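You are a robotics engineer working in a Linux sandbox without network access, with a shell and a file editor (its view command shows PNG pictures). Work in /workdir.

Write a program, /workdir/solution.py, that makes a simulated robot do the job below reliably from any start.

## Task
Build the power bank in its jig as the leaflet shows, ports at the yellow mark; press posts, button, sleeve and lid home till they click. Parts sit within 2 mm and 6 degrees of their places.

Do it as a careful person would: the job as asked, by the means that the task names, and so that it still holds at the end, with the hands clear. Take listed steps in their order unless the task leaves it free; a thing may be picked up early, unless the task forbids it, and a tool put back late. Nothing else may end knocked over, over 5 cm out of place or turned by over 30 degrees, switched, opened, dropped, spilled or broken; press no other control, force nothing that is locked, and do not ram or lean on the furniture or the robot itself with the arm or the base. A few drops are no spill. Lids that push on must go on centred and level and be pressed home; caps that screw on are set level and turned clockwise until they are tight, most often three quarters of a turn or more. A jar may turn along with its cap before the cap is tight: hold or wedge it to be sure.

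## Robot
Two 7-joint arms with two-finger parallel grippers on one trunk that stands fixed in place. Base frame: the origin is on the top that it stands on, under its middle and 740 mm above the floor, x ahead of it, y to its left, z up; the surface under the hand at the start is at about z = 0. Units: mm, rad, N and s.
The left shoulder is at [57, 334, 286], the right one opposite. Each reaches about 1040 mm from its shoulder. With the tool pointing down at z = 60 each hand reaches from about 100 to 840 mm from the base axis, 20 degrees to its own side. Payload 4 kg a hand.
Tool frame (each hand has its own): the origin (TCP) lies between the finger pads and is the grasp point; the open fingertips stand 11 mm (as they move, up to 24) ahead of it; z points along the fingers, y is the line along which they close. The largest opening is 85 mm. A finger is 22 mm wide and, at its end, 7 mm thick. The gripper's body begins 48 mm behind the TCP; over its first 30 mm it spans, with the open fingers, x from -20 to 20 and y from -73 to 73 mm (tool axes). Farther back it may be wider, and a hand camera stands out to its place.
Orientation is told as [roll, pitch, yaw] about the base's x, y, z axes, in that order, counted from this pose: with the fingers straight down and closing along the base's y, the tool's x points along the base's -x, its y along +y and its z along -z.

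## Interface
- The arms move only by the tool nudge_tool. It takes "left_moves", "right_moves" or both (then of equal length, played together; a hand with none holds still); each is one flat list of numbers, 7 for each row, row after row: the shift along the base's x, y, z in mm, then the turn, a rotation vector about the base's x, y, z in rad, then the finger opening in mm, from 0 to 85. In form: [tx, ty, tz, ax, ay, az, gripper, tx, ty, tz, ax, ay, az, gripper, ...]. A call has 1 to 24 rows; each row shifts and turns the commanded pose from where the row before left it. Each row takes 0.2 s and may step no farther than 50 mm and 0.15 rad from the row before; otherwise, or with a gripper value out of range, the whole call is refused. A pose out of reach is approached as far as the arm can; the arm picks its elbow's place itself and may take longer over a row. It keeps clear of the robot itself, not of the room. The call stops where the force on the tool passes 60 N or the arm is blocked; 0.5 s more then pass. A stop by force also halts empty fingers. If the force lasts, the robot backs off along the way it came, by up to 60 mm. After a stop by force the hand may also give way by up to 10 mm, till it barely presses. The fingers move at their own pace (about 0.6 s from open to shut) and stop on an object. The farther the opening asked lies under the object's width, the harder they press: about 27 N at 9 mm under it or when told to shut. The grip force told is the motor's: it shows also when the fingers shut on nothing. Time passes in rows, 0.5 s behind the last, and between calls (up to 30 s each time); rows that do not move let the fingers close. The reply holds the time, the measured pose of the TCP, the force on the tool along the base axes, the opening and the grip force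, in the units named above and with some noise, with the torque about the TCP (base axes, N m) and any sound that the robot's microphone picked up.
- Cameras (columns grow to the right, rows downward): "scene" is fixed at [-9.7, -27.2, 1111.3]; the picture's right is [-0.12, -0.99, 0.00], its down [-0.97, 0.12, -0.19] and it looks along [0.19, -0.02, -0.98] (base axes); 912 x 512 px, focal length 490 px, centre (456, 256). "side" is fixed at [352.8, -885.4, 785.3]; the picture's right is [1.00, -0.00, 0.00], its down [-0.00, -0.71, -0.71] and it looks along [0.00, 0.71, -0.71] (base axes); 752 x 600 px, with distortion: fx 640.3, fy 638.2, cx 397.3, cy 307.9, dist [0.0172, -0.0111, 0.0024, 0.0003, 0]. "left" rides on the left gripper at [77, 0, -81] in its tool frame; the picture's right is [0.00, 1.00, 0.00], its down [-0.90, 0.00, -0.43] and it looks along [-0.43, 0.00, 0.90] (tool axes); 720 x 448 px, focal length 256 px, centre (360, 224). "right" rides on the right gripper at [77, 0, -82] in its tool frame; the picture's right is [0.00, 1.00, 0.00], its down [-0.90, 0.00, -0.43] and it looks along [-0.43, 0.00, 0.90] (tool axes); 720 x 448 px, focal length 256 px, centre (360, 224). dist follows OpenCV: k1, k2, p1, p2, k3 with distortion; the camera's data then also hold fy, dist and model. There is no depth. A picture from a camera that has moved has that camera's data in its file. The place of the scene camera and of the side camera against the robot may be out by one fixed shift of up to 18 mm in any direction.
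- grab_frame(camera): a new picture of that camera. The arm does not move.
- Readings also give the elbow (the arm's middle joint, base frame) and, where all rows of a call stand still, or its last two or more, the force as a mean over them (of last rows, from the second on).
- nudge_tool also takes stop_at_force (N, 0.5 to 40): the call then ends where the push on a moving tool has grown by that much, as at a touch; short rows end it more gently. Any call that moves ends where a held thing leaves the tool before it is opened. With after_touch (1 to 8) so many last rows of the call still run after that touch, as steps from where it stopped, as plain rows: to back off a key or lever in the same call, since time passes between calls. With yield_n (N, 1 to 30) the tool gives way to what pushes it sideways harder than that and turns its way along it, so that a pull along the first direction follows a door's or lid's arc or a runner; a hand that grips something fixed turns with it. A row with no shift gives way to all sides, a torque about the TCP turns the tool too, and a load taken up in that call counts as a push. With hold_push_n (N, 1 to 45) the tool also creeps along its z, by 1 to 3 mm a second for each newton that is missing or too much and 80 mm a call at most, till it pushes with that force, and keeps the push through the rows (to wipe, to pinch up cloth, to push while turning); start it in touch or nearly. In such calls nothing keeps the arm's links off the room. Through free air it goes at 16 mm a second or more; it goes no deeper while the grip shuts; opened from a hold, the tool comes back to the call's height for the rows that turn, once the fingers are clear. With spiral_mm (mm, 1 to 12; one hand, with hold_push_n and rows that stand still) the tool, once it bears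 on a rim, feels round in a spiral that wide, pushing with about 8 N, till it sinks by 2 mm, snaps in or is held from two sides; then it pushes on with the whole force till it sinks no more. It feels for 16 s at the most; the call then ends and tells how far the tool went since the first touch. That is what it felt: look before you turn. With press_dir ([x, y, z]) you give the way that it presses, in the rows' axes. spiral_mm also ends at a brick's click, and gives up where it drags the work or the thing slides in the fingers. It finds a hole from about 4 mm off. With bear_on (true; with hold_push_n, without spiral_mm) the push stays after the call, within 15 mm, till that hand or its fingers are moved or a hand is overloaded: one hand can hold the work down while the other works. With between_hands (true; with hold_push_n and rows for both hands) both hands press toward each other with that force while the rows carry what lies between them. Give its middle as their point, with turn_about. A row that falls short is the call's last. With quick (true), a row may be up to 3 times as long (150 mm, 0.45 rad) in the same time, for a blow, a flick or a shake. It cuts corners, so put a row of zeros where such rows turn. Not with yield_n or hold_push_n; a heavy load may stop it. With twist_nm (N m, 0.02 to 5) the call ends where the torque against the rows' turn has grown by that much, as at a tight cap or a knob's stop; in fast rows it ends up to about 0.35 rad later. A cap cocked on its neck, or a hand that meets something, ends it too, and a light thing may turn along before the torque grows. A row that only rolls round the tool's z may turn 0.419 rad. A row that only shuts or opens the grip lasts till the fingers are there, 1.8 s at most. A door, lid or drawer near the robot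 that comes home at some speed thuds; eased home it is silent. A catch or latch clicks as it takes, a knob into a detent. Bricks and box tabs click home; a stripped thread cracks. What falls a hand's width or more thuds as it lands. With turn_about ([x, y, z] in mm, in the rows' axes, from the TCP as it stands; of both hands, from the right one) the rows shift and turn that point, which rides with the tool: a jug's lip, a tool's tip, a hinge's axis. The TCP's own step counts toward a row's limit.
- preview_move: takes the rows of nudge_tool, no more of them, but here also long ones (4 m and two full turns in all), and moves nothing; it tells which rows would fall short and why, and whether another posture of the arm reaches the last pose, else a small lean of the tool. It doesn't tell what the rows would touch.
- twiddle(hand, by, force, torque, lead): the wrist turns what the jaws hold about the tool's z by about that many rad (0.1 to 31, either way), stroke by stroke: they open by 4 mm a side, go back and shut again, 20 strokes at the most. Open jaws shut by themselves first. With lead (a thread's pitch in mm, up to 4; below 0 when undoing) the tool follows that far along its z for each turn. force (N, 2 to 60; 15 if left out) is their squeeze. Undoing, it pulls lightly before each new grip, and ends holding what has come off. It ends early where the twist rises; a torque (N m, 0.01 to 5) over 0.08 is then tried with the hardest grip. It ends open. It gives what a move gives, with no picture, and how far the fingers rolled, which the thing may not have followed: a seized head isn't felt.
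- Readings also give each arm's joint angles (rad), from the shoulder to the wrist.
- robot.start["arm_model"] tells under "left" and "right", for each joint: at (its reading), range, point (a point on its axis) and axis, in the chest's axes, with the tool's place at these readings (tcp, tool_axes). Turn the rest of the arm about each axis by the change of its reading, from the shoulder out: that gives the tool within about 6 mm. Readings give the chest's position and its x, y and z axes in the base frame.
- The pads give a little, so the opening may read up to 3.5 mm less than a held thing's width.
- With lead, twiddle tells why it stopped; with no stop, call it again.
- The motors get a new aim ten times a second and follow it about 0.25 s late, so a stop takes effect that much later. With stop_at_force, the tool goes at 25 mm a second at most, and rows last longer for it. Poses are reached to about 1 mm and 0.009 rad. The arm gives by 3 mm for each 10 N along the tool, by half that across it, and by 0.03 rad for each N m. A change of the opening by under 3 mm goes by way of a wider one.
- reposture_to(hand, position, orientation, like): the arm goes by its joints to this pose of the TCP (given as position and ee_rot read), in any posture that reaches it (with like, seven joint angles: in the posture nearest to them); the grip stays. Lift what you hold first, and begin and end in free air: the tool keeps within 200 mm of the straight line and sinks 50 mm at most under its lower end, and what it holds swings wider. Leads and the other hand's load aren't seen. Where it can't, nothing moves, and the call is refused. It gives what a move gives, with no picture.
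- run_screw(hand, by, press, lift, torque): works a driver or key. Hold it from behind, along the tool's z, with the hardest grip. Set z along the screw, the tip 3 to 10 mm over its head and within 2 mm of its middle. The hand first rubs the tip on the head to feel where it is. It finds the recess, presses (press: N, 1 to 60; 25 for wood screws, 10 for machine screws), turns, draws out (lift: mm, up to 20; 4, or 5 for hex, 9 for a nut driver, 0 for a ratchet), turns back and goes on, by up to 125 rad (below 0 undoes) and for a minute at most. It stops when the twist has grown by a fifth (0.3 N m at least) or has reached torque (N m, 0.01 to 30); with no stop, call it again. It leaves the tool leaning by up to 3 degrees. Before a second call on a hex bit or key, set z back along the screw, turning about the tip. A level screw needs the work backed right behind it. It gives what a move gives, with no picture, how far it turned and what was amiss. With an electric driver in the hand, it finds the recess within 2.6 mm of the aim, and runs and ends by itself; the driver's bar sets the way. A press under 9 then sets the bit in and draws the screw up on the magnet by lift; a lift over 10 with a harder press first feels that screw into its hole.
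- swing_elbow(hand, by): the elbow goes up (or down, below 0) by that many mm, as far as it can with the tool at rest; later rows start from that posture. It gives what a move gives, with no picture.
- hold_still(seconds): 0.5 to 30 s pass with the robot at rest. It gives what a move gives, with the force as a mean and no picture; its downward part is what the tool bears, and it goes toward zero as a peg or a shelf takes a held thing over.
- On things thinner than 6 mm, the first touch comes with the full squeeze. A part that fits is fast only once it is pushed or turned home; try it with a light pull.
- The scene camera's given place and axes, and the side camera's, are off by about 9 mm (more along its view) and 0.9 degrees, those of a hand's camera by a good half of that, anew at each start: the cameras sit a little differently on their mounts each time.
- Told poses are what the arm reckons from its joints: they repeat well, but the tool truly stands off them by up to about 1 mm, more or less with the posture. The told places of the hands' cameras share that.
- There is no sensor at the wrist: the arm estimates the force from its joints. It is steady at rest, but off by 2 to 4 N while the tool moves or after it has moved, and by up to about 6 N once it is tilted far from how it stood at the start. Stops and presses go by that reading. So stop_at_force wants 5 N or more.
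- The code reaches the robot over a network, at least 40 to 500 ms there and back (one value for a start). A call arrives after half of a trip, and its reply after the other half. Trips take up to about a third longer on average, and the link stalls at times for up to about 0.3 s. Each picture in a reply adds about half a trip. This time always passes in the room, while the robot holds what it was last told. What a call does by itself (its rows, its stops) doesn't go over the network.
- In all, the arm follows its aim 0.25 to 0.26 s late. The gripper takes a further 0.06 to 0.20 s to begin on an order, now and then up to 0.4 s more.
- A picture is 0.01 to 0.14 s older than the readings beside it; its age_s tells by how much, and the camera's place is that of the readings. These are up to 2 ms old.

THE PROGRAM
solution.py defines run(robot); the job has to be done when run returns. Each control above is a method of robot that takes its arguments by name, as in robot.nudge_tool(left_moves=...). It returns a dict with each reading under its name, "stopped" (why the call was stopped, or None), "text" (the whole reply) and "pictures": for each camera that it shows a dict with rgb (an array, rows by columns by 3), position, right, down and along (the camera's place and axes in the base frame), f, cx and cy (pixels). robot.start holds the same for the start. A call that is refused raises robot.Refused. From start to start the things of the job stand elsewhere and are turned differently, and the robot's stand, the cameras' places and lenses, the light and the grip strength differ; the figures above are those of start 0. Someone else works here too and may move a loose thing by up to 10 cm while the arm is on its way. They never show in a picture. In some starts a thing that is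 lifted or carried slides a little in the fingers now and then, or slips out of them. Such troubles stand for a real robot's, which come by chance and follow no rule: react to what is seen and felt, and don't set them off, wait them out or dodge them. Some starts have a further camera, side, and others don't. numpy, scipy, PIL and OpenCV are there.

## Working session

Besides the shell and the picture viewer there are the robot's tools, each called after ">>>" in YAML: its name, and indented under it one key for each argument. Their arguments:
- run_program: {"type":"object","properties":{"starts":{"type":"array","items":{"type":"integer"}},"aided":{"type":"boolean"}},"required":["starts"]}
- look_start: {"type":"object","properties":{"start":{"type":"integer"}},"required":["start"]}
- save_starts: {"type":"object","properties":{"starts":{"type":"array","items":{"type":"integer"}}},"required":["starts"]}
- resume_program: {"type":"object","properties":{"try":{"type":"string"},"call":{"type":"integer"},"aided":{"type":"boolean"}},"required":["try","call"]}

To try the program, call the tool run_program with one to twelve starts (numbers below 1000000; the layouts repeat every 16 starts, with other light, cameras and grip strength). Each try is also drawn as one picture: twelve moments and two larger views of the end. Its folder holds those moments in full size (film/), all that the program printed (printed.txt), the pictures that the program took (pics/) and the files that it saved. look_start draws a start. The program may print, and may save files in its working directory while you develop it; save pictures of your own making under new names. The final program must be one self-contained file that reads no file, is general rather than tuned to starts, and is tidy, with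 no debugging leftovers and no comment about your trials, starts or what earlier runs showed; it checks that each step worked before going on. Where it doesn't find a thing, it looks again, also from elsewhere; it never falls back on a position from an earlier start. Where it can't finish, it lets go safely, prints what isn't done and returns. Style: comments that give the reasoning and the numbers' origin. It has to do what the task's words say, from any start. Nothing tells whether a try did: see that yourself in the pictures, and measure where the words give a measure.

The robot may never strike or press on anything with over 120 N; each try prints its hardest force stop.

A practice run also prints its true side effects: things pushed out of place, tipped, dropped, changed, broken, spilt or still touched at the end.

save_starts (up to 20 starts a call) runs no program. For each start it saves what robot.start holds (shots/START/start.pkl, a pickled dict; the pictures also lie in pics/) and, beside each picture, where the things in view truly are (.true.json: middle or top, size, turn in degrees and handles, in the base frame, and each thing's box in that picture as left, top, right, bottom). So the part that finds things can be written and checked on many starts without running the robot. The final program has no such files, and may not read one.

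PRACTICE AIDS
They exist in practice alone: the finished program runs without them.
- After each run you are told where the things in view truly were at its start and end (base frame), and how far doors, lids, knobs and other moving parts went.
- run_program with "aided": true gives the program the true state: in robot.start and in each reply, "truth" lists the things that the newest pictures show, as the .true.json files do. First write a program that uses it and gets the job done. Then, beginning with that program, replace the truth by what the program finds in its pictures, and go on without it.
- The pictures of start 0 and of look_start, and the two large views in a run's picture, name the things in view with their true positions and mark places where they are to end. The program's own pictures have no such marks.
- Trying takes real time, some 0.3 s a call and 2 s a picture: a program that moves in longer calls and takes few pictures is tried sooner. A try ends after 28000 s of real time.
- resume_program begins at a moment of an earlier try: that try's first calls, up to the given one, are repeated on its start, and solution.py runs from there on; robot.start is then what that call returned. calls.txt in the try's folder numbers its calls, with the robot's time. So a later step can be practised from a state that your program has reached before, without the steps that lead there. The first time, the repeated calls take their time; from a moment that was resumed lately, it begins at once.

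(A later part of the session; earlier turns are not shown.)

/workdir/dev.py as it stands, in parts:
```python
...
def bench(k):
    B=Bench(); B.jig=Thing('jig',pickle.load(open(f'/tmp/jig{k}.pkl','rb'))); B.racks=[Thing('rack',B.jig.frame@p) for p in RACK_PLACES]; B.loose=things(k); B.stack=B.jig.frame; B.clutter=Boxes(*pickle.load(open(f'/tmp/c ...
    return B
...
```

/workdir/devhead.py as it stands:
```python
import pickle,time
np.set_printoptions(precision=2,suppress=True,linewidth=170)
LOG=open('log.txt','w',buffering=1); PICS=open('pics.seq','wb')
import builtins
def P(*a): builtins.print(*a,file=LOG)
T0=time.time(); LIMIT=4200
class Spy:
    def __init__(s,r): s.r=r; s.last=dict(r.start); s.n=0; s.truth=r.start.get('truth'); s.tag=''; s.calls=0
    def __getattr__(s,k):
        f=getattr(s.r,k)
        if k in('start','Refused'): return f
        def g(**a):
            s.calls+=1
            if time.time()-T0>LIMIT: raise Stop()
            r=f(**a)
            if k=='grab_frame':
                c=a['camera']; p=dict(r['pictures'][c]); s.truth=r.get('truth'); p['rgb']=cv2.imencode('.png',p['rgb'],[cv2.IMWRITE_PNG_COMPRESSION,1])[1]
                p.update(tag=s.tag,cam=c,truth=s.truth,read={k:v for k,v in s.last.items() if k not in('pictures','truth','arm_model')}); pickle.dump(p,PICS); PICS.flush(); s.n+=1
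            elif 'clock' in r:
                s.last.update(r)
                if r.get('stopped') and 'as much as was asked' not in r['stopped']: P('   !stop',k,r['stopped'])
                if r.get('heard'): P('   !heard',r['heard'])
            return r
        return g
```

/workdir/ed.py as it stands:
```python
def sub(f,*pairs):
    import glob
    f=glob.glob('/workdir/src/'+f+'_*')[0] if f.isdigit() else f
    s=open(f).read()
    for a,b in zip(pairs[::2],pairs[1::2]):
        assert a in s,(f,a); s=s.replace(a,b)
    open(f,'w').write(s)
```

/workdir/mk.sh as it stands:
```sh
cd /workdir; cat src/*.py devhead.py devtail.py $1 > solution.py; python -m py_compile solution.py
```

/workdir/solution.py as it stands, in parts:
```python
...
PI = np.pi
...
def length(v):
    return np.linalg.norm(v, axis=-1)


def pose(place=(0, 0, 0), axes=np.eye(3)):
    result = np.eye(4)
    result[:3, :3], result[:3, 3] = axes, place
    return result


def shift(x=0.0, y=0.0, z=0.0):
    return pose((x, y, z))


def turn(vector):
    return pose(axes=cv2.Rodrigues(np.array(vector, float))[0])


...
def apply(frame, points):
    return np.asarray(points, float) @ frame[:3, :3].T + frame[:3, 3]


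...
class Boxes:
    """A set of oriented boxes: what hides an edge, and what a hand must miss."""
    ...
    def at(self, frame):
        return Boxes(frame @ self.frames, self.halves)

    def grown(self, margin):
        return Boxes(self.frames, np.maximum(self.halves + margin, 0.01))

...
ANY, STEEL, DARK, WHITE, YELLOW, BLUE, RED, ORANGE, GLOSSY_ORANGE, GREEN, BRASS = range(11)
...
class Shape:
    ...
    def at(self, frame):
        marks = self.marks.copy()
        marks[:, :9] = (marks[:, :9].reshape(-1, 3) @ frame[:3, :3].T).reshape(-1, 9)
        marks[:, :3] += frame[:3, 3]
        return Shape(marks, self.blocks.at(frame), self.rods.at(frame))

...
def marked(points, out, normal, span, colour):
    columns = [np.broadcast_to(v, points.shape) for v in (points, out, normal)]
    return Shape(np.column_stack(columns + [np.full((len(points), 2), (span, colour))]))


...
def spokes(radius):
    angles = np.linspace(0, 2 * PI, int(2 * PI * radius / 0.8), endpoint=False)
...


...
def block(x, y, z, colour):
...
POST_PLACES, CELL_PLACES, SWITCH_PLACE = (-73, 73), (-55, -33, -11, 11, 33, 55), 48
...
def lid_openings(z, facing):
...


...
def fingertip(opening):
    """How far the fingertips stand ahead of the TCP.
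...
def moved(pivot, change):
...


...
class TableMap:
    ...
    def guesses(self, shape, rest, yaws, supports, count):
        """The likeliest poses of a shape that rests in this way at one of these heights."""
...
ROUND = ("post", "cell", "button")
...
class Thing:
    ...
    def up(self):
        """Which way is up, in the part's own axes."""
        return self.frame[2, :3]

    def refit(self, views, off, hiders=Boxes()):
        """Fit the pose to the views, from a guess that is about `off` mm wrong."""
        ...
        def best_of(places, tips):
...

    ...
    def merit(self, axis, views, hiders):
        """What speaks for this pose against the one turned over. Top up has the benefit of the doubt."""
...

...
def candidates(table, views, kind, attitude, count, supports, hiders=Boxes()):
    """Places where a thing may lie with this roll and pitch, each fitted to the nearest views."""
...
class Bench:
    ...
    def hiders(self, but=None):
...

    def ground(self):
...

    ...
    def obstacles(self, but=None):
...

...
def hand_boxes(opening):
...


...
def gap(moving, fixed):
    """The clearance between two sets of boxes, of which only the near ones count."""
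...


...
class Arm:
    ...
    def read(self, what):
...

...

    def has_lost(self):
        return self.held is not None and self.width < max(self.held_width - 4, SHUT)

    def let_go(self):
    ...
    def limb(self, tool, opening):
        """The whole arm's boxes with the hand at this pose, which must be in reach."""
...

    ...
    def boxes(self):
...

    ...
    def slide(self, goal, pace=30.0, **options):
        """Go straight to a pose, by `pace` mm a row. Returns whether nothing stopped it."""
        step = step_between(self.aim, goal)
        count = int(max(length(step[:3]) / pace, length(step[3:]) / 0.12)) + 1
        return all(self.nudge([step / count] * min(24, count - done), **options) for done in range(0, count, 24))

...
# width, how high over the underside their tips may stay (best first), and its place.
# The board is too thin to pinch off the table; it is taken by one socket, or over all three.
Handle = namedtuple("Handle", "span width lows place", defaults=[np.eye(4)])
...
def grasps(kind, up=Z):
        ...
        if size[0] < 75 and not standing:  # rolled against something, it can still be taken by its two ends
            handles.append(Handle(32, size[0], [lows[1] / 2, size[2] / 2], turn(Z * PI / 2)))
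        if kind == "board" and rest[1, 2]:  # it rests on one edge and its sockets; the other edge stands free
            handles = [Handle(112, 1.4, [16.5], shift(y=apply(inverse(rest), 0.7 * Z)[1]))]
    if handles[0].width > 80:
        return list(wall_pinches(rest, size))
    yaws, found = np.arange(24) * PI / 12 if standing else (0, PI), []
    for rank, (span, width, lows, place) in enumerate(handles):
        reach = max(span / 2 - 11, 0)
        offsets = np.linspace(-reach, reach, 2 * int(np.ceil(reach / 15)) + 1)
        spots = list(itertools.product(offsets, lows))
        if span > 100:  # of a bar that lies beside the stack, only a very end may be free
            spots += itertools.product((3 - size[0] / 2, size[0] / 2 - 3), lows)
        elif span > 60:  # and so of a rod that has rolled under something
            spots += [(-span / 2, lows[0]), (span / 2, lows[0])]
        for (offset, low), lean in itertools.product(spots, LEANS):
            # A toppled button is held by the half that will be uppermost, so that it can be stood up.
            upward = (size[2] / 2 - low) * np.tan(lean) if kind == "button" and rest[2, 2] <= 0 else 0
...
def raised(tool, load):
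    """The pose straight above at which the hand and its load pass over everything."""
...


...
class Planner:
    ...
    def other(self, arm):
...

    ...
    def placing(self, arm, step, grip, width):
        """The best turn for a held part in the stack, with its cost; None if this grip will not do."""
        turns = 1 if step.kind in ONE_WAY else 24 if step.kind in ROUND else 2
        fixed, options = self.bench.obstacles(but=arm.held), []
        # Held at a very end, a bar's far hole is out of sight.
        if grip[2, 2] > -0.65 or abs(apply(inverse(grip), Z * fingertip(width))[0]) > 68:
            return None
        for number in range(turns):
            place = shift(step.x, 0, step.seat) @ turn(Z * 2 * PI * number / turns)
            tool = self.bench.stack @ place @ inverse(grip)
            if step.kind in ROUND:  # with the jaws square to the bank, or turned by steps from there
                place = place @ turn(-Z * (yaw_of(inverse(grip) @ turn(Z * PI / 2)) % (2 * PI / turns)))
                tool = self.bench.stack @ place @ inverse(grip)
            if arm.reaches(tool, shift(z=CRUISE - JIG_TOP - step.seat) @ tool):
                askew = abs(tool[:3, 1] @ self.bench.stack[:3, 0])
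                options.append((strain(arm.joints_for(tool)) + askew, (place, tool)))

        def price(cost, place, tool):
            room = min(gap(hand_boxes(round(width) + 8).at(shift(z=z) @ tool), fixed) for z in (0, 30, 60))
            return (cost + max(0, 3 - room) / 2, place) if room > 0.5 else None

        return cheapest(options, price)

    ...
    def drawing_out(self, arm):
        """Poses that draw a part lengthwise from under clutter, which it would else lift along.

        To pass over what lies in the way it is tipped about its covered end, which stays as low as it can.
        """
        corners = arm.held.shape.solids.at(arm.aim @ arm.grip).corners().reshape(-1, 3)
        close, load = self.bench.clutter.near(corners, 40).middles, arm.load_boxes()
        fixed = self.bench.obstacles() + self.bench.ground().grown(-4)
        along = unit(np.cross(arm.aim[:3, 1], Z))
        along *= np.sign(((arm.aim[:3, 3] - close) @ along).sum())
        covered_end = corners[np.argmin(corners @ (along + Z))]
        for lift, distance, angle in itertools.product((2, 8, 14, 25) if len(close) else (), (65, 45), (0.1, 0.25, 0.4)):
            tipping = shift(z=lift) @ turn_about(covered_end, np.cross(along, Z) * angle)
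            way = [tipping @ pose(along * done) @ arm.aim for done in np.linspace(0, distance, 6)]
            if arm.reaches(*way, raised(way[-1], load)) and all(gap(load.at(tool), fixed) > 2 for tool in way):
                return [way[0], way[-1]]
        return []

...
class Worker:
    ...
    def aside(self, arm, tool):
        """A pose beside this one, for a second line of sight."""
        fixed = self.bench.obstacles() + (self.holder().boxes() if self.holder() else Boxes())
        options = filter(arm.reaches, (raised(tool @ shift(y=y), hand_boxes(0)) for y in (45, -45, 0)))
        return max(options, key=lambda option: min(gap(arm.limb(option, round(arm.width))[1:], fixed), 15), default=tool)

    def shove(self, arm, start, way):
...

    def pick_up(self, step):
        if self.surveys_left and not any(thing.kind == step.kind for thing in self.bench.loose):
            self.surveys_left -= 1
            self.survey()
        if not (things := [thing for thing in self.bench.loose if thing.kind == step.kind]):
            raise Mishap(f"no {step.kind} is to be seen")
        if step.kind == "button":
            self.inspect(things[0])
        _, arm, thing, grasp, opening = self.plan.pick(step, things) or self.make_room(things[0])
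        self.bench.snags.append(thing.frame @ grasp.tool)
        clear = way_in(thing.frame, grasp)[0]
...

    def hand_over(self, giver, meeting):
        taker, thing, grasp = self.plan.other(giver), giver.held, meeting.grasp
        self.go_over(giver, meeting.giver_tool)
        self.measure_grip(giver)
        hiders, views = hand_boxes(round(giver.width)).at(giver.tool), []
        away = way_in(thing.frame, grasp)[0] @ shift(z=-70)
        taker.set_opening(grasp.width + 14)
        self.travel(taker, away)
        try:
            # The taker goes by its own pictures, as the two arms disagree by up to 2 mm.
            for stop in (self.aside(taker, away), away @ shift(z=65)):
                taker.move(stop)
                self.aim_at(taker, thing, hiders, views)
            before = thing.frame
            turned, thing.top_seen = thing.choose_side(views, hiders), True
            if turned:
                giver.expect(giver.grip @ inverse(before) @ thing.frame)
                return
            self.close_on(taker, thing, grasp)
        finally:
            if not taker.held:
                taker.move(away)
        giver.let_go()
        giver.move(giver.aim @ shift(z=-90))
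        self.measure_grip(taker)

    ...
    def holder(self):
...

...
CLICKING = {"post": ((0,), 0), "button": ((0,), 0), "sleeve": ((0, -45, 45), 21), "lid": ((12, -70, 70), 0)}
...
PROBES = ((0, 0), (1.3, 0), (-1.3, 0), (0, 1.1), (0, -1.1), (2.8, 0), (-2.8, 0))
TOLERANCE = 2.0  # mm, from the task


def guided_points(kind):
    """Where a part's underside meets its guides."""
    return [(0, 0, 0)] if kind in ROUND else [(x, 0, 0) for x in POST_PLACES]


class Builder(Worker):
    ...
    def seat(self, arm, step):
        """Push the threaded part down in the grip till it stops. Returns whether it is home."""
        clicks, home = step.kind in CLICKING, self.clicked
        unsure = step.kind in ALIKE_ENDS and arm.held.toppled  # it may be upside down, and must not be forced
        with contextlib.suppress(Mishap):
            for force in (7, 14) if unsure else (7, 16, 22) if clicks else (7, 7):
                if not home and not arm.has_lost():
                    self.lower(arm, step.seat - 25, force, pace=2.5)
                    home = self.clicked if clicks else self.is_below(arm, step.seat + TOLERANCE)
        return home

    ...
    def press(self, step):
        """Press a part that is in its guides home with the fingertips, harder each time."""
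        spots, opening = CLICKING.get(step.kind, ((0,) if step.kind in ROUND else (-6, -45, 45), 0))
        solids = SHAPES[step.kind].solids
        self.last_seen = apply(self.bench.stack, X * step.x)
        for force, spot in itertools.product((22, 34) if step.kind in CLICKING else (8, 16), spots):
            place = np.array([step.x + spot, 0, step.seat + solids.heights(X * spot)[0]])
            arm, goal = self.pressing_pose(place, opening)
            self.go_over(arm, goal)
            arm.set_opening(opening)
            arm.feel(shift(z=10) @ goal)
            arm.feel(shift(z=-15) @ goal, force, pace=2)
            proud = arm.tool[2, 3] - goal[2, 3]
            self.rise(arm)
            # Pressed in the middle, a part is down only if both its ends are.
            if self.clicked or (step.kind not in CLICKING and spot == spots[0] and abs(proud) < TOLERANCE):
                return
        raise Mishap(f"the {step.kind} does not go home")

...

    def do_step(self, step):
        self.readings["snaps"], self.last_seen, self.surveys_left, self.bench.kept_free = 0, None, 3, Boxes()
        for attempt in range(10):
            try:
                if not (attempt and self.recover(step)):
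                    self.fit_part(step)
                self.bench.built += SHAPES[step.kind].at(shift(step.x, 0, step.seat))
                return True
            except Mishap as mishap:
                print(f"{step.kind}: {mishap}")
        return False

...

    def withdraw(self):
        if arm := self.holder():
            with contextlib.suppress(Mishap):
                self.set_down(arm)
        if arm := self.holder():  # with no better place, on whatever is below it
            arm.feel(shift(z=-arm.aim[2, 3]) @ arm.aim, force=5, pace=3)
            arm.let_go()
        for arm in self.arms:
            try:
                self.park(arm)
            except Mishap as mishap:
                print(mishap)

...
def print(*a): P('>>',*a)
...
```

View /tmp/a.png

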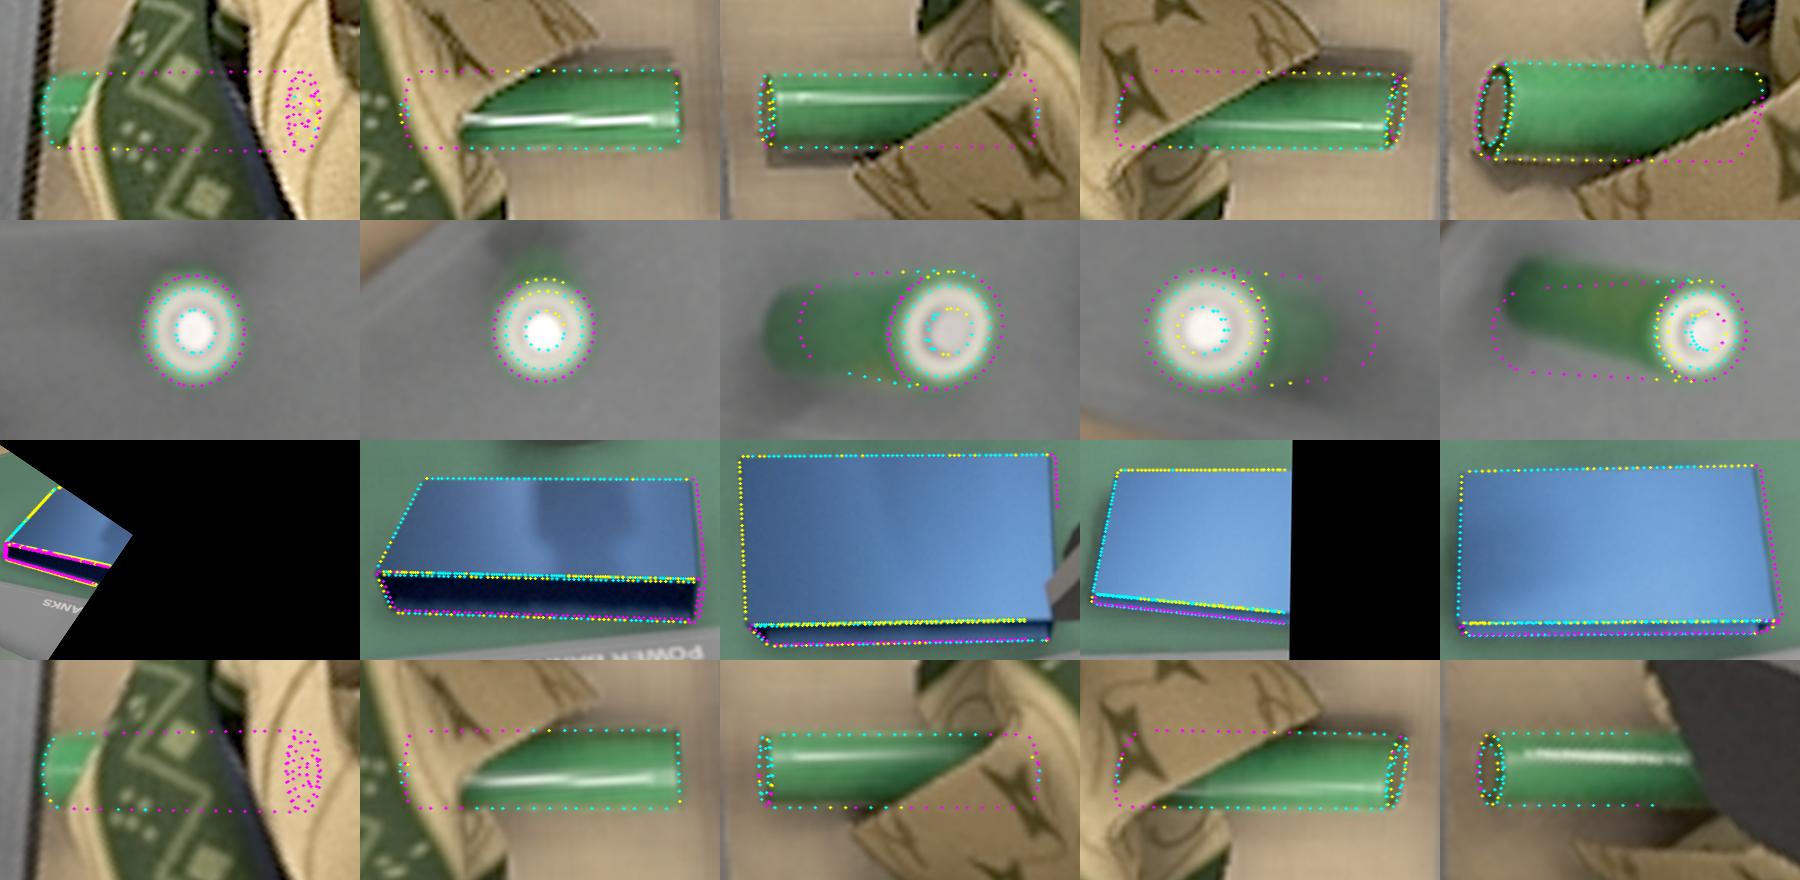

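```bash
cd /workdir; cat > e1.py <<'E'
from ed import sub
sub('10','import contextlib\n','''"""Build the power bank in its jig.

Both hand cameras survey the table, and edge models of the jig and of all parts
are fitted to their pictures. Each part is then picked in the leaflet's order,
stood up by a handover if it lies wrongly, measured in the fingers together
with the stack, lowered into its guides by feel, and pushed till it is at its
height or is heard to click. Whatever check fails raises a Mishap, after which
the part is looked for and tried again.

Unless a comment says otherwise, the small numbers in the planning code are
clearances in mm, chosen a little over the 1 to 2 mm to which things are known,
and "costs" are unitless weights that only rank options which are all feasible.
"""

import contextlib
''')
sub('20','''def spokes(radius):
    angles = np.linspace(0, 2 * PI, int(2 * PI * radius / 0.8), endpoint=False)
    return np.outer(np.cos(angles), X) + np.outer(np.sin(angles), Y)
''','''def spokes(count):
    """So many level directions, evenly spread."""
    angles = np.linspace(0, 2 * PI, count, endpoint=False)
    return np.outer(np.cos(angles), X) + np.outer(np.sin(angles), Y)


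def rim_spokes(radius):
    """The directions to points 0.8 mm apart on a circle."""
    return spokes(int(2 * PI * radius / 0.8))
''','marked(spokes(radius) * radius + Z * z, spokes(radius),','marked(rim_spokes(radius) * radius + Z * z, rim_spokes(radius),',
'marked(spokes(radius) * radius + Z * z, -spokes(radius),','marked(rim_spokes(radius) * radius + Z * z, -rim_spokes(radius),',
'(low, high))), spokes(radius)','(low, high))), rim_spokes(radius)',
'''        own = (length(normal) > 0.5) & ((distance > 1.3) | (across > 0.5))
''','''        own = (length(normal) > 0.5) & ((distance > 1.3) | (across > 0.5))  # marks are 1.2 mm apart
''',
'''    "lid": block(80.1, 12, (0, 4.5), WHITE) + block(83, 15, (4.5, 10), WHITE) + lid_openings(10, 1) + lid_openings(0, -1),
''','''    "lid": (block(80.1, 12, (0, 4.5), WHITE) + block(83, 15, (4.5, 10), WHITE)
            + lid_openings(10, 1) + lid_openings(0, -1)),
''')
sub('30','''                if best.distance < 0.7 * second.distance:
''','''                if best.distance < 0.7 * second.distance:  # Lowe's ratio test
''','''    """Where the features lie whose two rays meet, at a fair angle."""''','''    """Where the features lie whose two rays meet within a pixel's width, at a fair angle."""''')
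sub('40','''    """Random search for the small move that puts most points on edges."""
''','''    """The small move that puts most points on edges, by a cross-entropy search.

    The edges are blurred as widely as the tries scatter, so the search goes from
    coarse to fine. A weak pull toward the guess settles what the edges leave open.
    """
''','''def moved(pivot, change):
''','''def moved(pivot, change):
    """The move that a shift and a turn in the pivot frame come to."""
''','''    """Trim a camera's mount on level things of known height, and their places with it."""
    spread = np.array([(0.7, 1.0, 2.0, 0.002, 0.002, 0.002)] + [(2, 2, 0.01, 1e-4, 1e-4, 0.01)] * len(things)).ravel()
''','''    """Trim a camera's mount on level things of known height, and their places with it."""
    # The features alone leave the mount least sure along its line of sight.
    spread = np.array([(0.7, 1.0, 2.0, 0.002, 0.002, 0.002)] + [(2, 2, 0.01, 1e-4, 1e-4, 0.01)] * len(things)).ravel()
''')
sub('46','''        if self.kind not in ROUND:
            turns = (0.03, 0.015, 0.015)
''','''        if self.kind not in ROUND:
            turns = (0.03, 0.015, 0.015)  # rad for each mm at a bar's end; its roll shows worse
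''','''        rivals = [self.frame @ shift(x) for x in (-44, -22, 22, 44) if self.kind not in ROUND]
''','''        pitch = CELL_PLACES[1] - CELL_PLACES[0]
        rivals = [self.frame @ shift(count * pitch) for count in (-2, -1, 1, 2) if self.kind not in ROUND]
''','''            spots = np.array([0 * X, *3.1 * spokes(1.1)])[:, None] + np.outer(np.linspace(-1.5, 1.5, 9), Z)
''','''            # The ring lies between hole and rim; along its axis, the button is known to 1.5 mm.
            spots = np.array([0 * X, *3.1 * spokes(8)])[:, None] + np.outer(np.linspace(-1.5, 1.5, 9), Z)
''','''        rolled_to = best_of(self.middle + [0 * X, *9 * spokes(0.8)], [0 * X]).middle
        best = best_of([rolled_to], (0 * X, *spokes(3.2) * PI / 2))
''','''        rolled_to = best_of(self.middle + [0 * X, *9 * spokes(6)], [0 * X]).middle  # by about its own width
        best = best_of([rolled_to], (0 * X, *spokes(25) * PI / 2))  # standing, or lying any way round
''','''            if other.merit(axis, views, hiders) > self.merit(axis, views, hiders) + 12:
''','''            if other.merit(axis, views, hiders) > self.merit(axis, views, hiders) + 12:  # six pixels of outline
''','''    for frame in table.guesses(shape, rest, np.arange(0, round_trip, 0.07), supports, count):
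''','''    # With yaws 0.07 rad apart, a bar's ends are guessed to within 3 mm.
    for frame in table.guesses(shape, rest, np.arange(0, round_trip, 0.07), supports, count):
''')
sub('47','spokes(1.1) if step.kind','spokes(8) if step.kind',
'''            for kind, count in wanted.items():
                found += [(thing, True) for thing in candidates(table, views, kind, attitude, count + 4 + 4 * effort, supports,
                                                                self.hiders() + self.clutter if effort else Boxes())]
''','''            hiders = self.hiders() + self.clutter if effort else Boxes()
            for kind, count in wanted.items():
                things = candidates(table, views, kind, attitude, count + 4 + 4 * effort, supports, hiders)
                found += [(thing, True) for thing in things]
''','''        points = points[unknown & (points[:, 2] > 14) & (points[:, 2] < 125)]
''','''        points = points[unknown & (points[:, 2] > 14) & (points[:, 2] < 125)]  # higher up, they are on the arms
''')
E
python e1.py; cat > final.py <<'E'
import glob
open('/workdir/solution.py','w').write('\n\n\n'.join(open(f).read().strip('\n') for f in sorted(glob.glob('/workdir/src/*.py')))+'\n')
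E
python final.py; awk 'length>120{print FILENAME": "FNR": "$0}' src/*.py; python -m pyflakes solution.py 2>&1 | head; python -m pycodestyle --max-line-length=120 solution.py 2>&1 | head
```

```text
src/55_grasps.py: 24:     pad = apply(tool, [(across, 0, fingertip(width) - back) for across in range(-11, 12, 2) for back in range(0, 30, 2)])
src/60_plan.py: 214:             return all(gap(boxes.at(pose(place)), fixed) > margin for place in np.linspace(0, way, int(length(way) / 15)))
src/60_plan.py: 272:         for lift, distance, angle in itertools.product((2, 8, 14, 25) if len(close) else (), (65, 45), (0.1, 0.25, 0.4)):
src/70_work.py: 163:         if in_sight and Thing(thing.kind, thing.frame).refit(views[-1:], 2, hiders).share < max(0.5 * thing.share, 0.25):
src/70_work.py: 195:         return max(options, key=lambda option: min(gap(arm.limb(option, round(arm.width))[1:], fixed), 15), default=tool)
python3.13: No module named pyflakes
python3.13: No module named pycodestyle
```

```bash
cd /workdir; cat > e1.py <<'E'
from ed import sub
sub('47','# higher up, they are on the arms','# from over the mat to under the hands')
sub('55','''    pad = apply(tool, [(across, 0, fingertip(width) - back) for across in range(-11, 12, 2) for back in range(0, 30, 2)])
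''','''    pad = apply(tool, list(itertools.product(range(-11, 12, 2), [0], fingertip(width) - np.arange(0, 30, 2))))
''','''# The board is too thin to pinch off the table;''','''# A bar is held within its middle 112 mm, where its weight does not swing it far.
# The board is too thin to pinch off the table;''',
'''        reach = max(span / 2 - 11, 0)
''','''        reach = max(span / 2 - 11, 0)  # a finger is 22 mm wide
''')
sub('50','''        count = int(max(length(step[:3]) / pace, length(step[3:]) / 0.12)) + 1
''','''        count = int(max(length(step[:3]) / pace, length(step[3:]) / 0.12)) + 1  # a row may turn by 0.15 rad
''','''    def has_lost(self):
''','''    def has_lost(self):
        """Whether the jaws have closed by more than the 3.5 mm that the pads can give."""
''')
sub('60','''            return all(gap(boxes.at(pose(place)), fixed) > margin for place in np.linspace(0, way, int(length(way) / 15)))
''','''            places = np.linspace(0, way, int(length(way) / 15))
            return all(gap(boxes.at(pose(place)), fixed) > margin for place in places)
''','''        fixed = self.bench.obstacles() + self.bench.ground().grown(-4)
''','''        if not len(close):
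            return []
        fixed = self.bench.obstacles() + self.bench.ground().grown(-4)
''','(2, 8, 14, 25) if len(close) else (), (65, 45)','(2, 8, 14, 25), (65, 45)',
'''        # Held at a very end, a bar's far hole is out of sight.
''','''        # The hand may lean by up to 50 degrees. Held at a very end, a bar's far hole is out of sight.
''')
sub('70','''        if in_sight and Thing(thing.kind, thing.frame).refit(views[-1:], 2, hiders).share < max(0.5 * thing.share, 0.25):
''','''        share = Thing(thing.kind, thing.frame).refit(views[-1:], 2, hiders).share
        if in_sight and share < max(0.5 * thing.share, 0.25):
''','''        fixed = self.bench.obstacles() + (self.holder().boxes() if self.holder() else Boxes())
        options = filter(arm.reaches, (raised(tool @ shift(y=y), hand_boxes(0)) for y in (45, -45, 0)))
        return max(options, key=lambda option: min(gap(arm.limb(option, round(arm.width))[1:], fixed), 15), default=tool)
''','''        fixed, width = self.bench.obstacles() + (self.holder().boxes() if self.holder() else Boxes()), round(arm.width)
        options = filter(arm.reaches, (raised(tool @ shift(y=y), hand_boxes(0)) for y in (45, -45, 0)))
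        return max(options, key=lambda option: min(gap(arm.limb(option, width)[1:], fixed), 15), default=tool)
''','''    def pick_up(self, step):
''','''    def pick_up(self, step):
        """Take the step's part, or one that is in its way. Two looks on the way down tell whether it has moved."""
''','''    def hand_over(self, giver, meeting):
''','''    def hand_over(self, giver, meeting):
        """Pass the part to the other hand, unless that hand sees that it is the wrong way up."""
''')
sub('80','''TOLERANCE = 2.0  # mm, from the task
''','''TOLERANCE = 2.0  # mm, from the task
# Pushes in N, tried in turn. The first stands just clear of the force reading's 4 N
# of error. In the grip they stay under its 27 N squeeze, so that the part does not
# slide; the fingertips go up to near the 40 N at which a call can be stopped.
GRIP_PUSHES = {"resting": (7, 7), "clicking": (7, 16, 22), "unsure": (7, 14)}
TIP_PUSHES = {"resting": (8, 16), "clicking": (22, 34)}
''','''for force in (7, 14) if unsure else (7, 16, 22) if clicks else (7, 7):''','''for force in GRIP_PUSHES["unsure" if unsure else "clicking" if clicks else "resting"]:''',
'''itertools.product((22, 34) if step.kind in CLICKING else (8, 16), spots)''','''itertools.product(TIP_PUSHES["clicking" if step.kind in CLICKING else "resting"], spots)''',
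'''    def do_step(self, step):
''','''    def do_step(self, step):
        """Fit one part, in up to ten attempts. Returns whether it is home."""
''','''    def withdraw(self):
''','''    def withdraw(self):
        """Put down whatever is still held, and take both hands out of the way."""
''')
E
python e1.py; python final.py; awk 'length>120{print FILENAME": "FNR": "$0}' src/*.py; python - <<'E'
import ast,re,collections
s=open('/workdir/solution.py').read(); t=ast.parse(s)
names=collections.Counter(re.findall(r'\w+',s))
print([n.name for n in ast.walk(t) if isinstance(n,(ast.FunctionDef,ast.ClassDef)) and names[n.name]<2])
print([n.id for n in ast.walk(t) if isinstance(n,ast.Name) and isinstance(n.ctx,ast.Store) and names[n.id]<2])
print([a.name for n in ast.walk(t) if isinstance(n,(ast.Import,ast.ImportFrom)) for a in n.names if names[a.asname or a.name]<2])
exec(s)
E
wc -l solution.py; cp solution.py /tmp/solution_035.py; sh mk.sh
```

```text
['__getitem__', '__len__']
[]
[]
2242 solution.py
```

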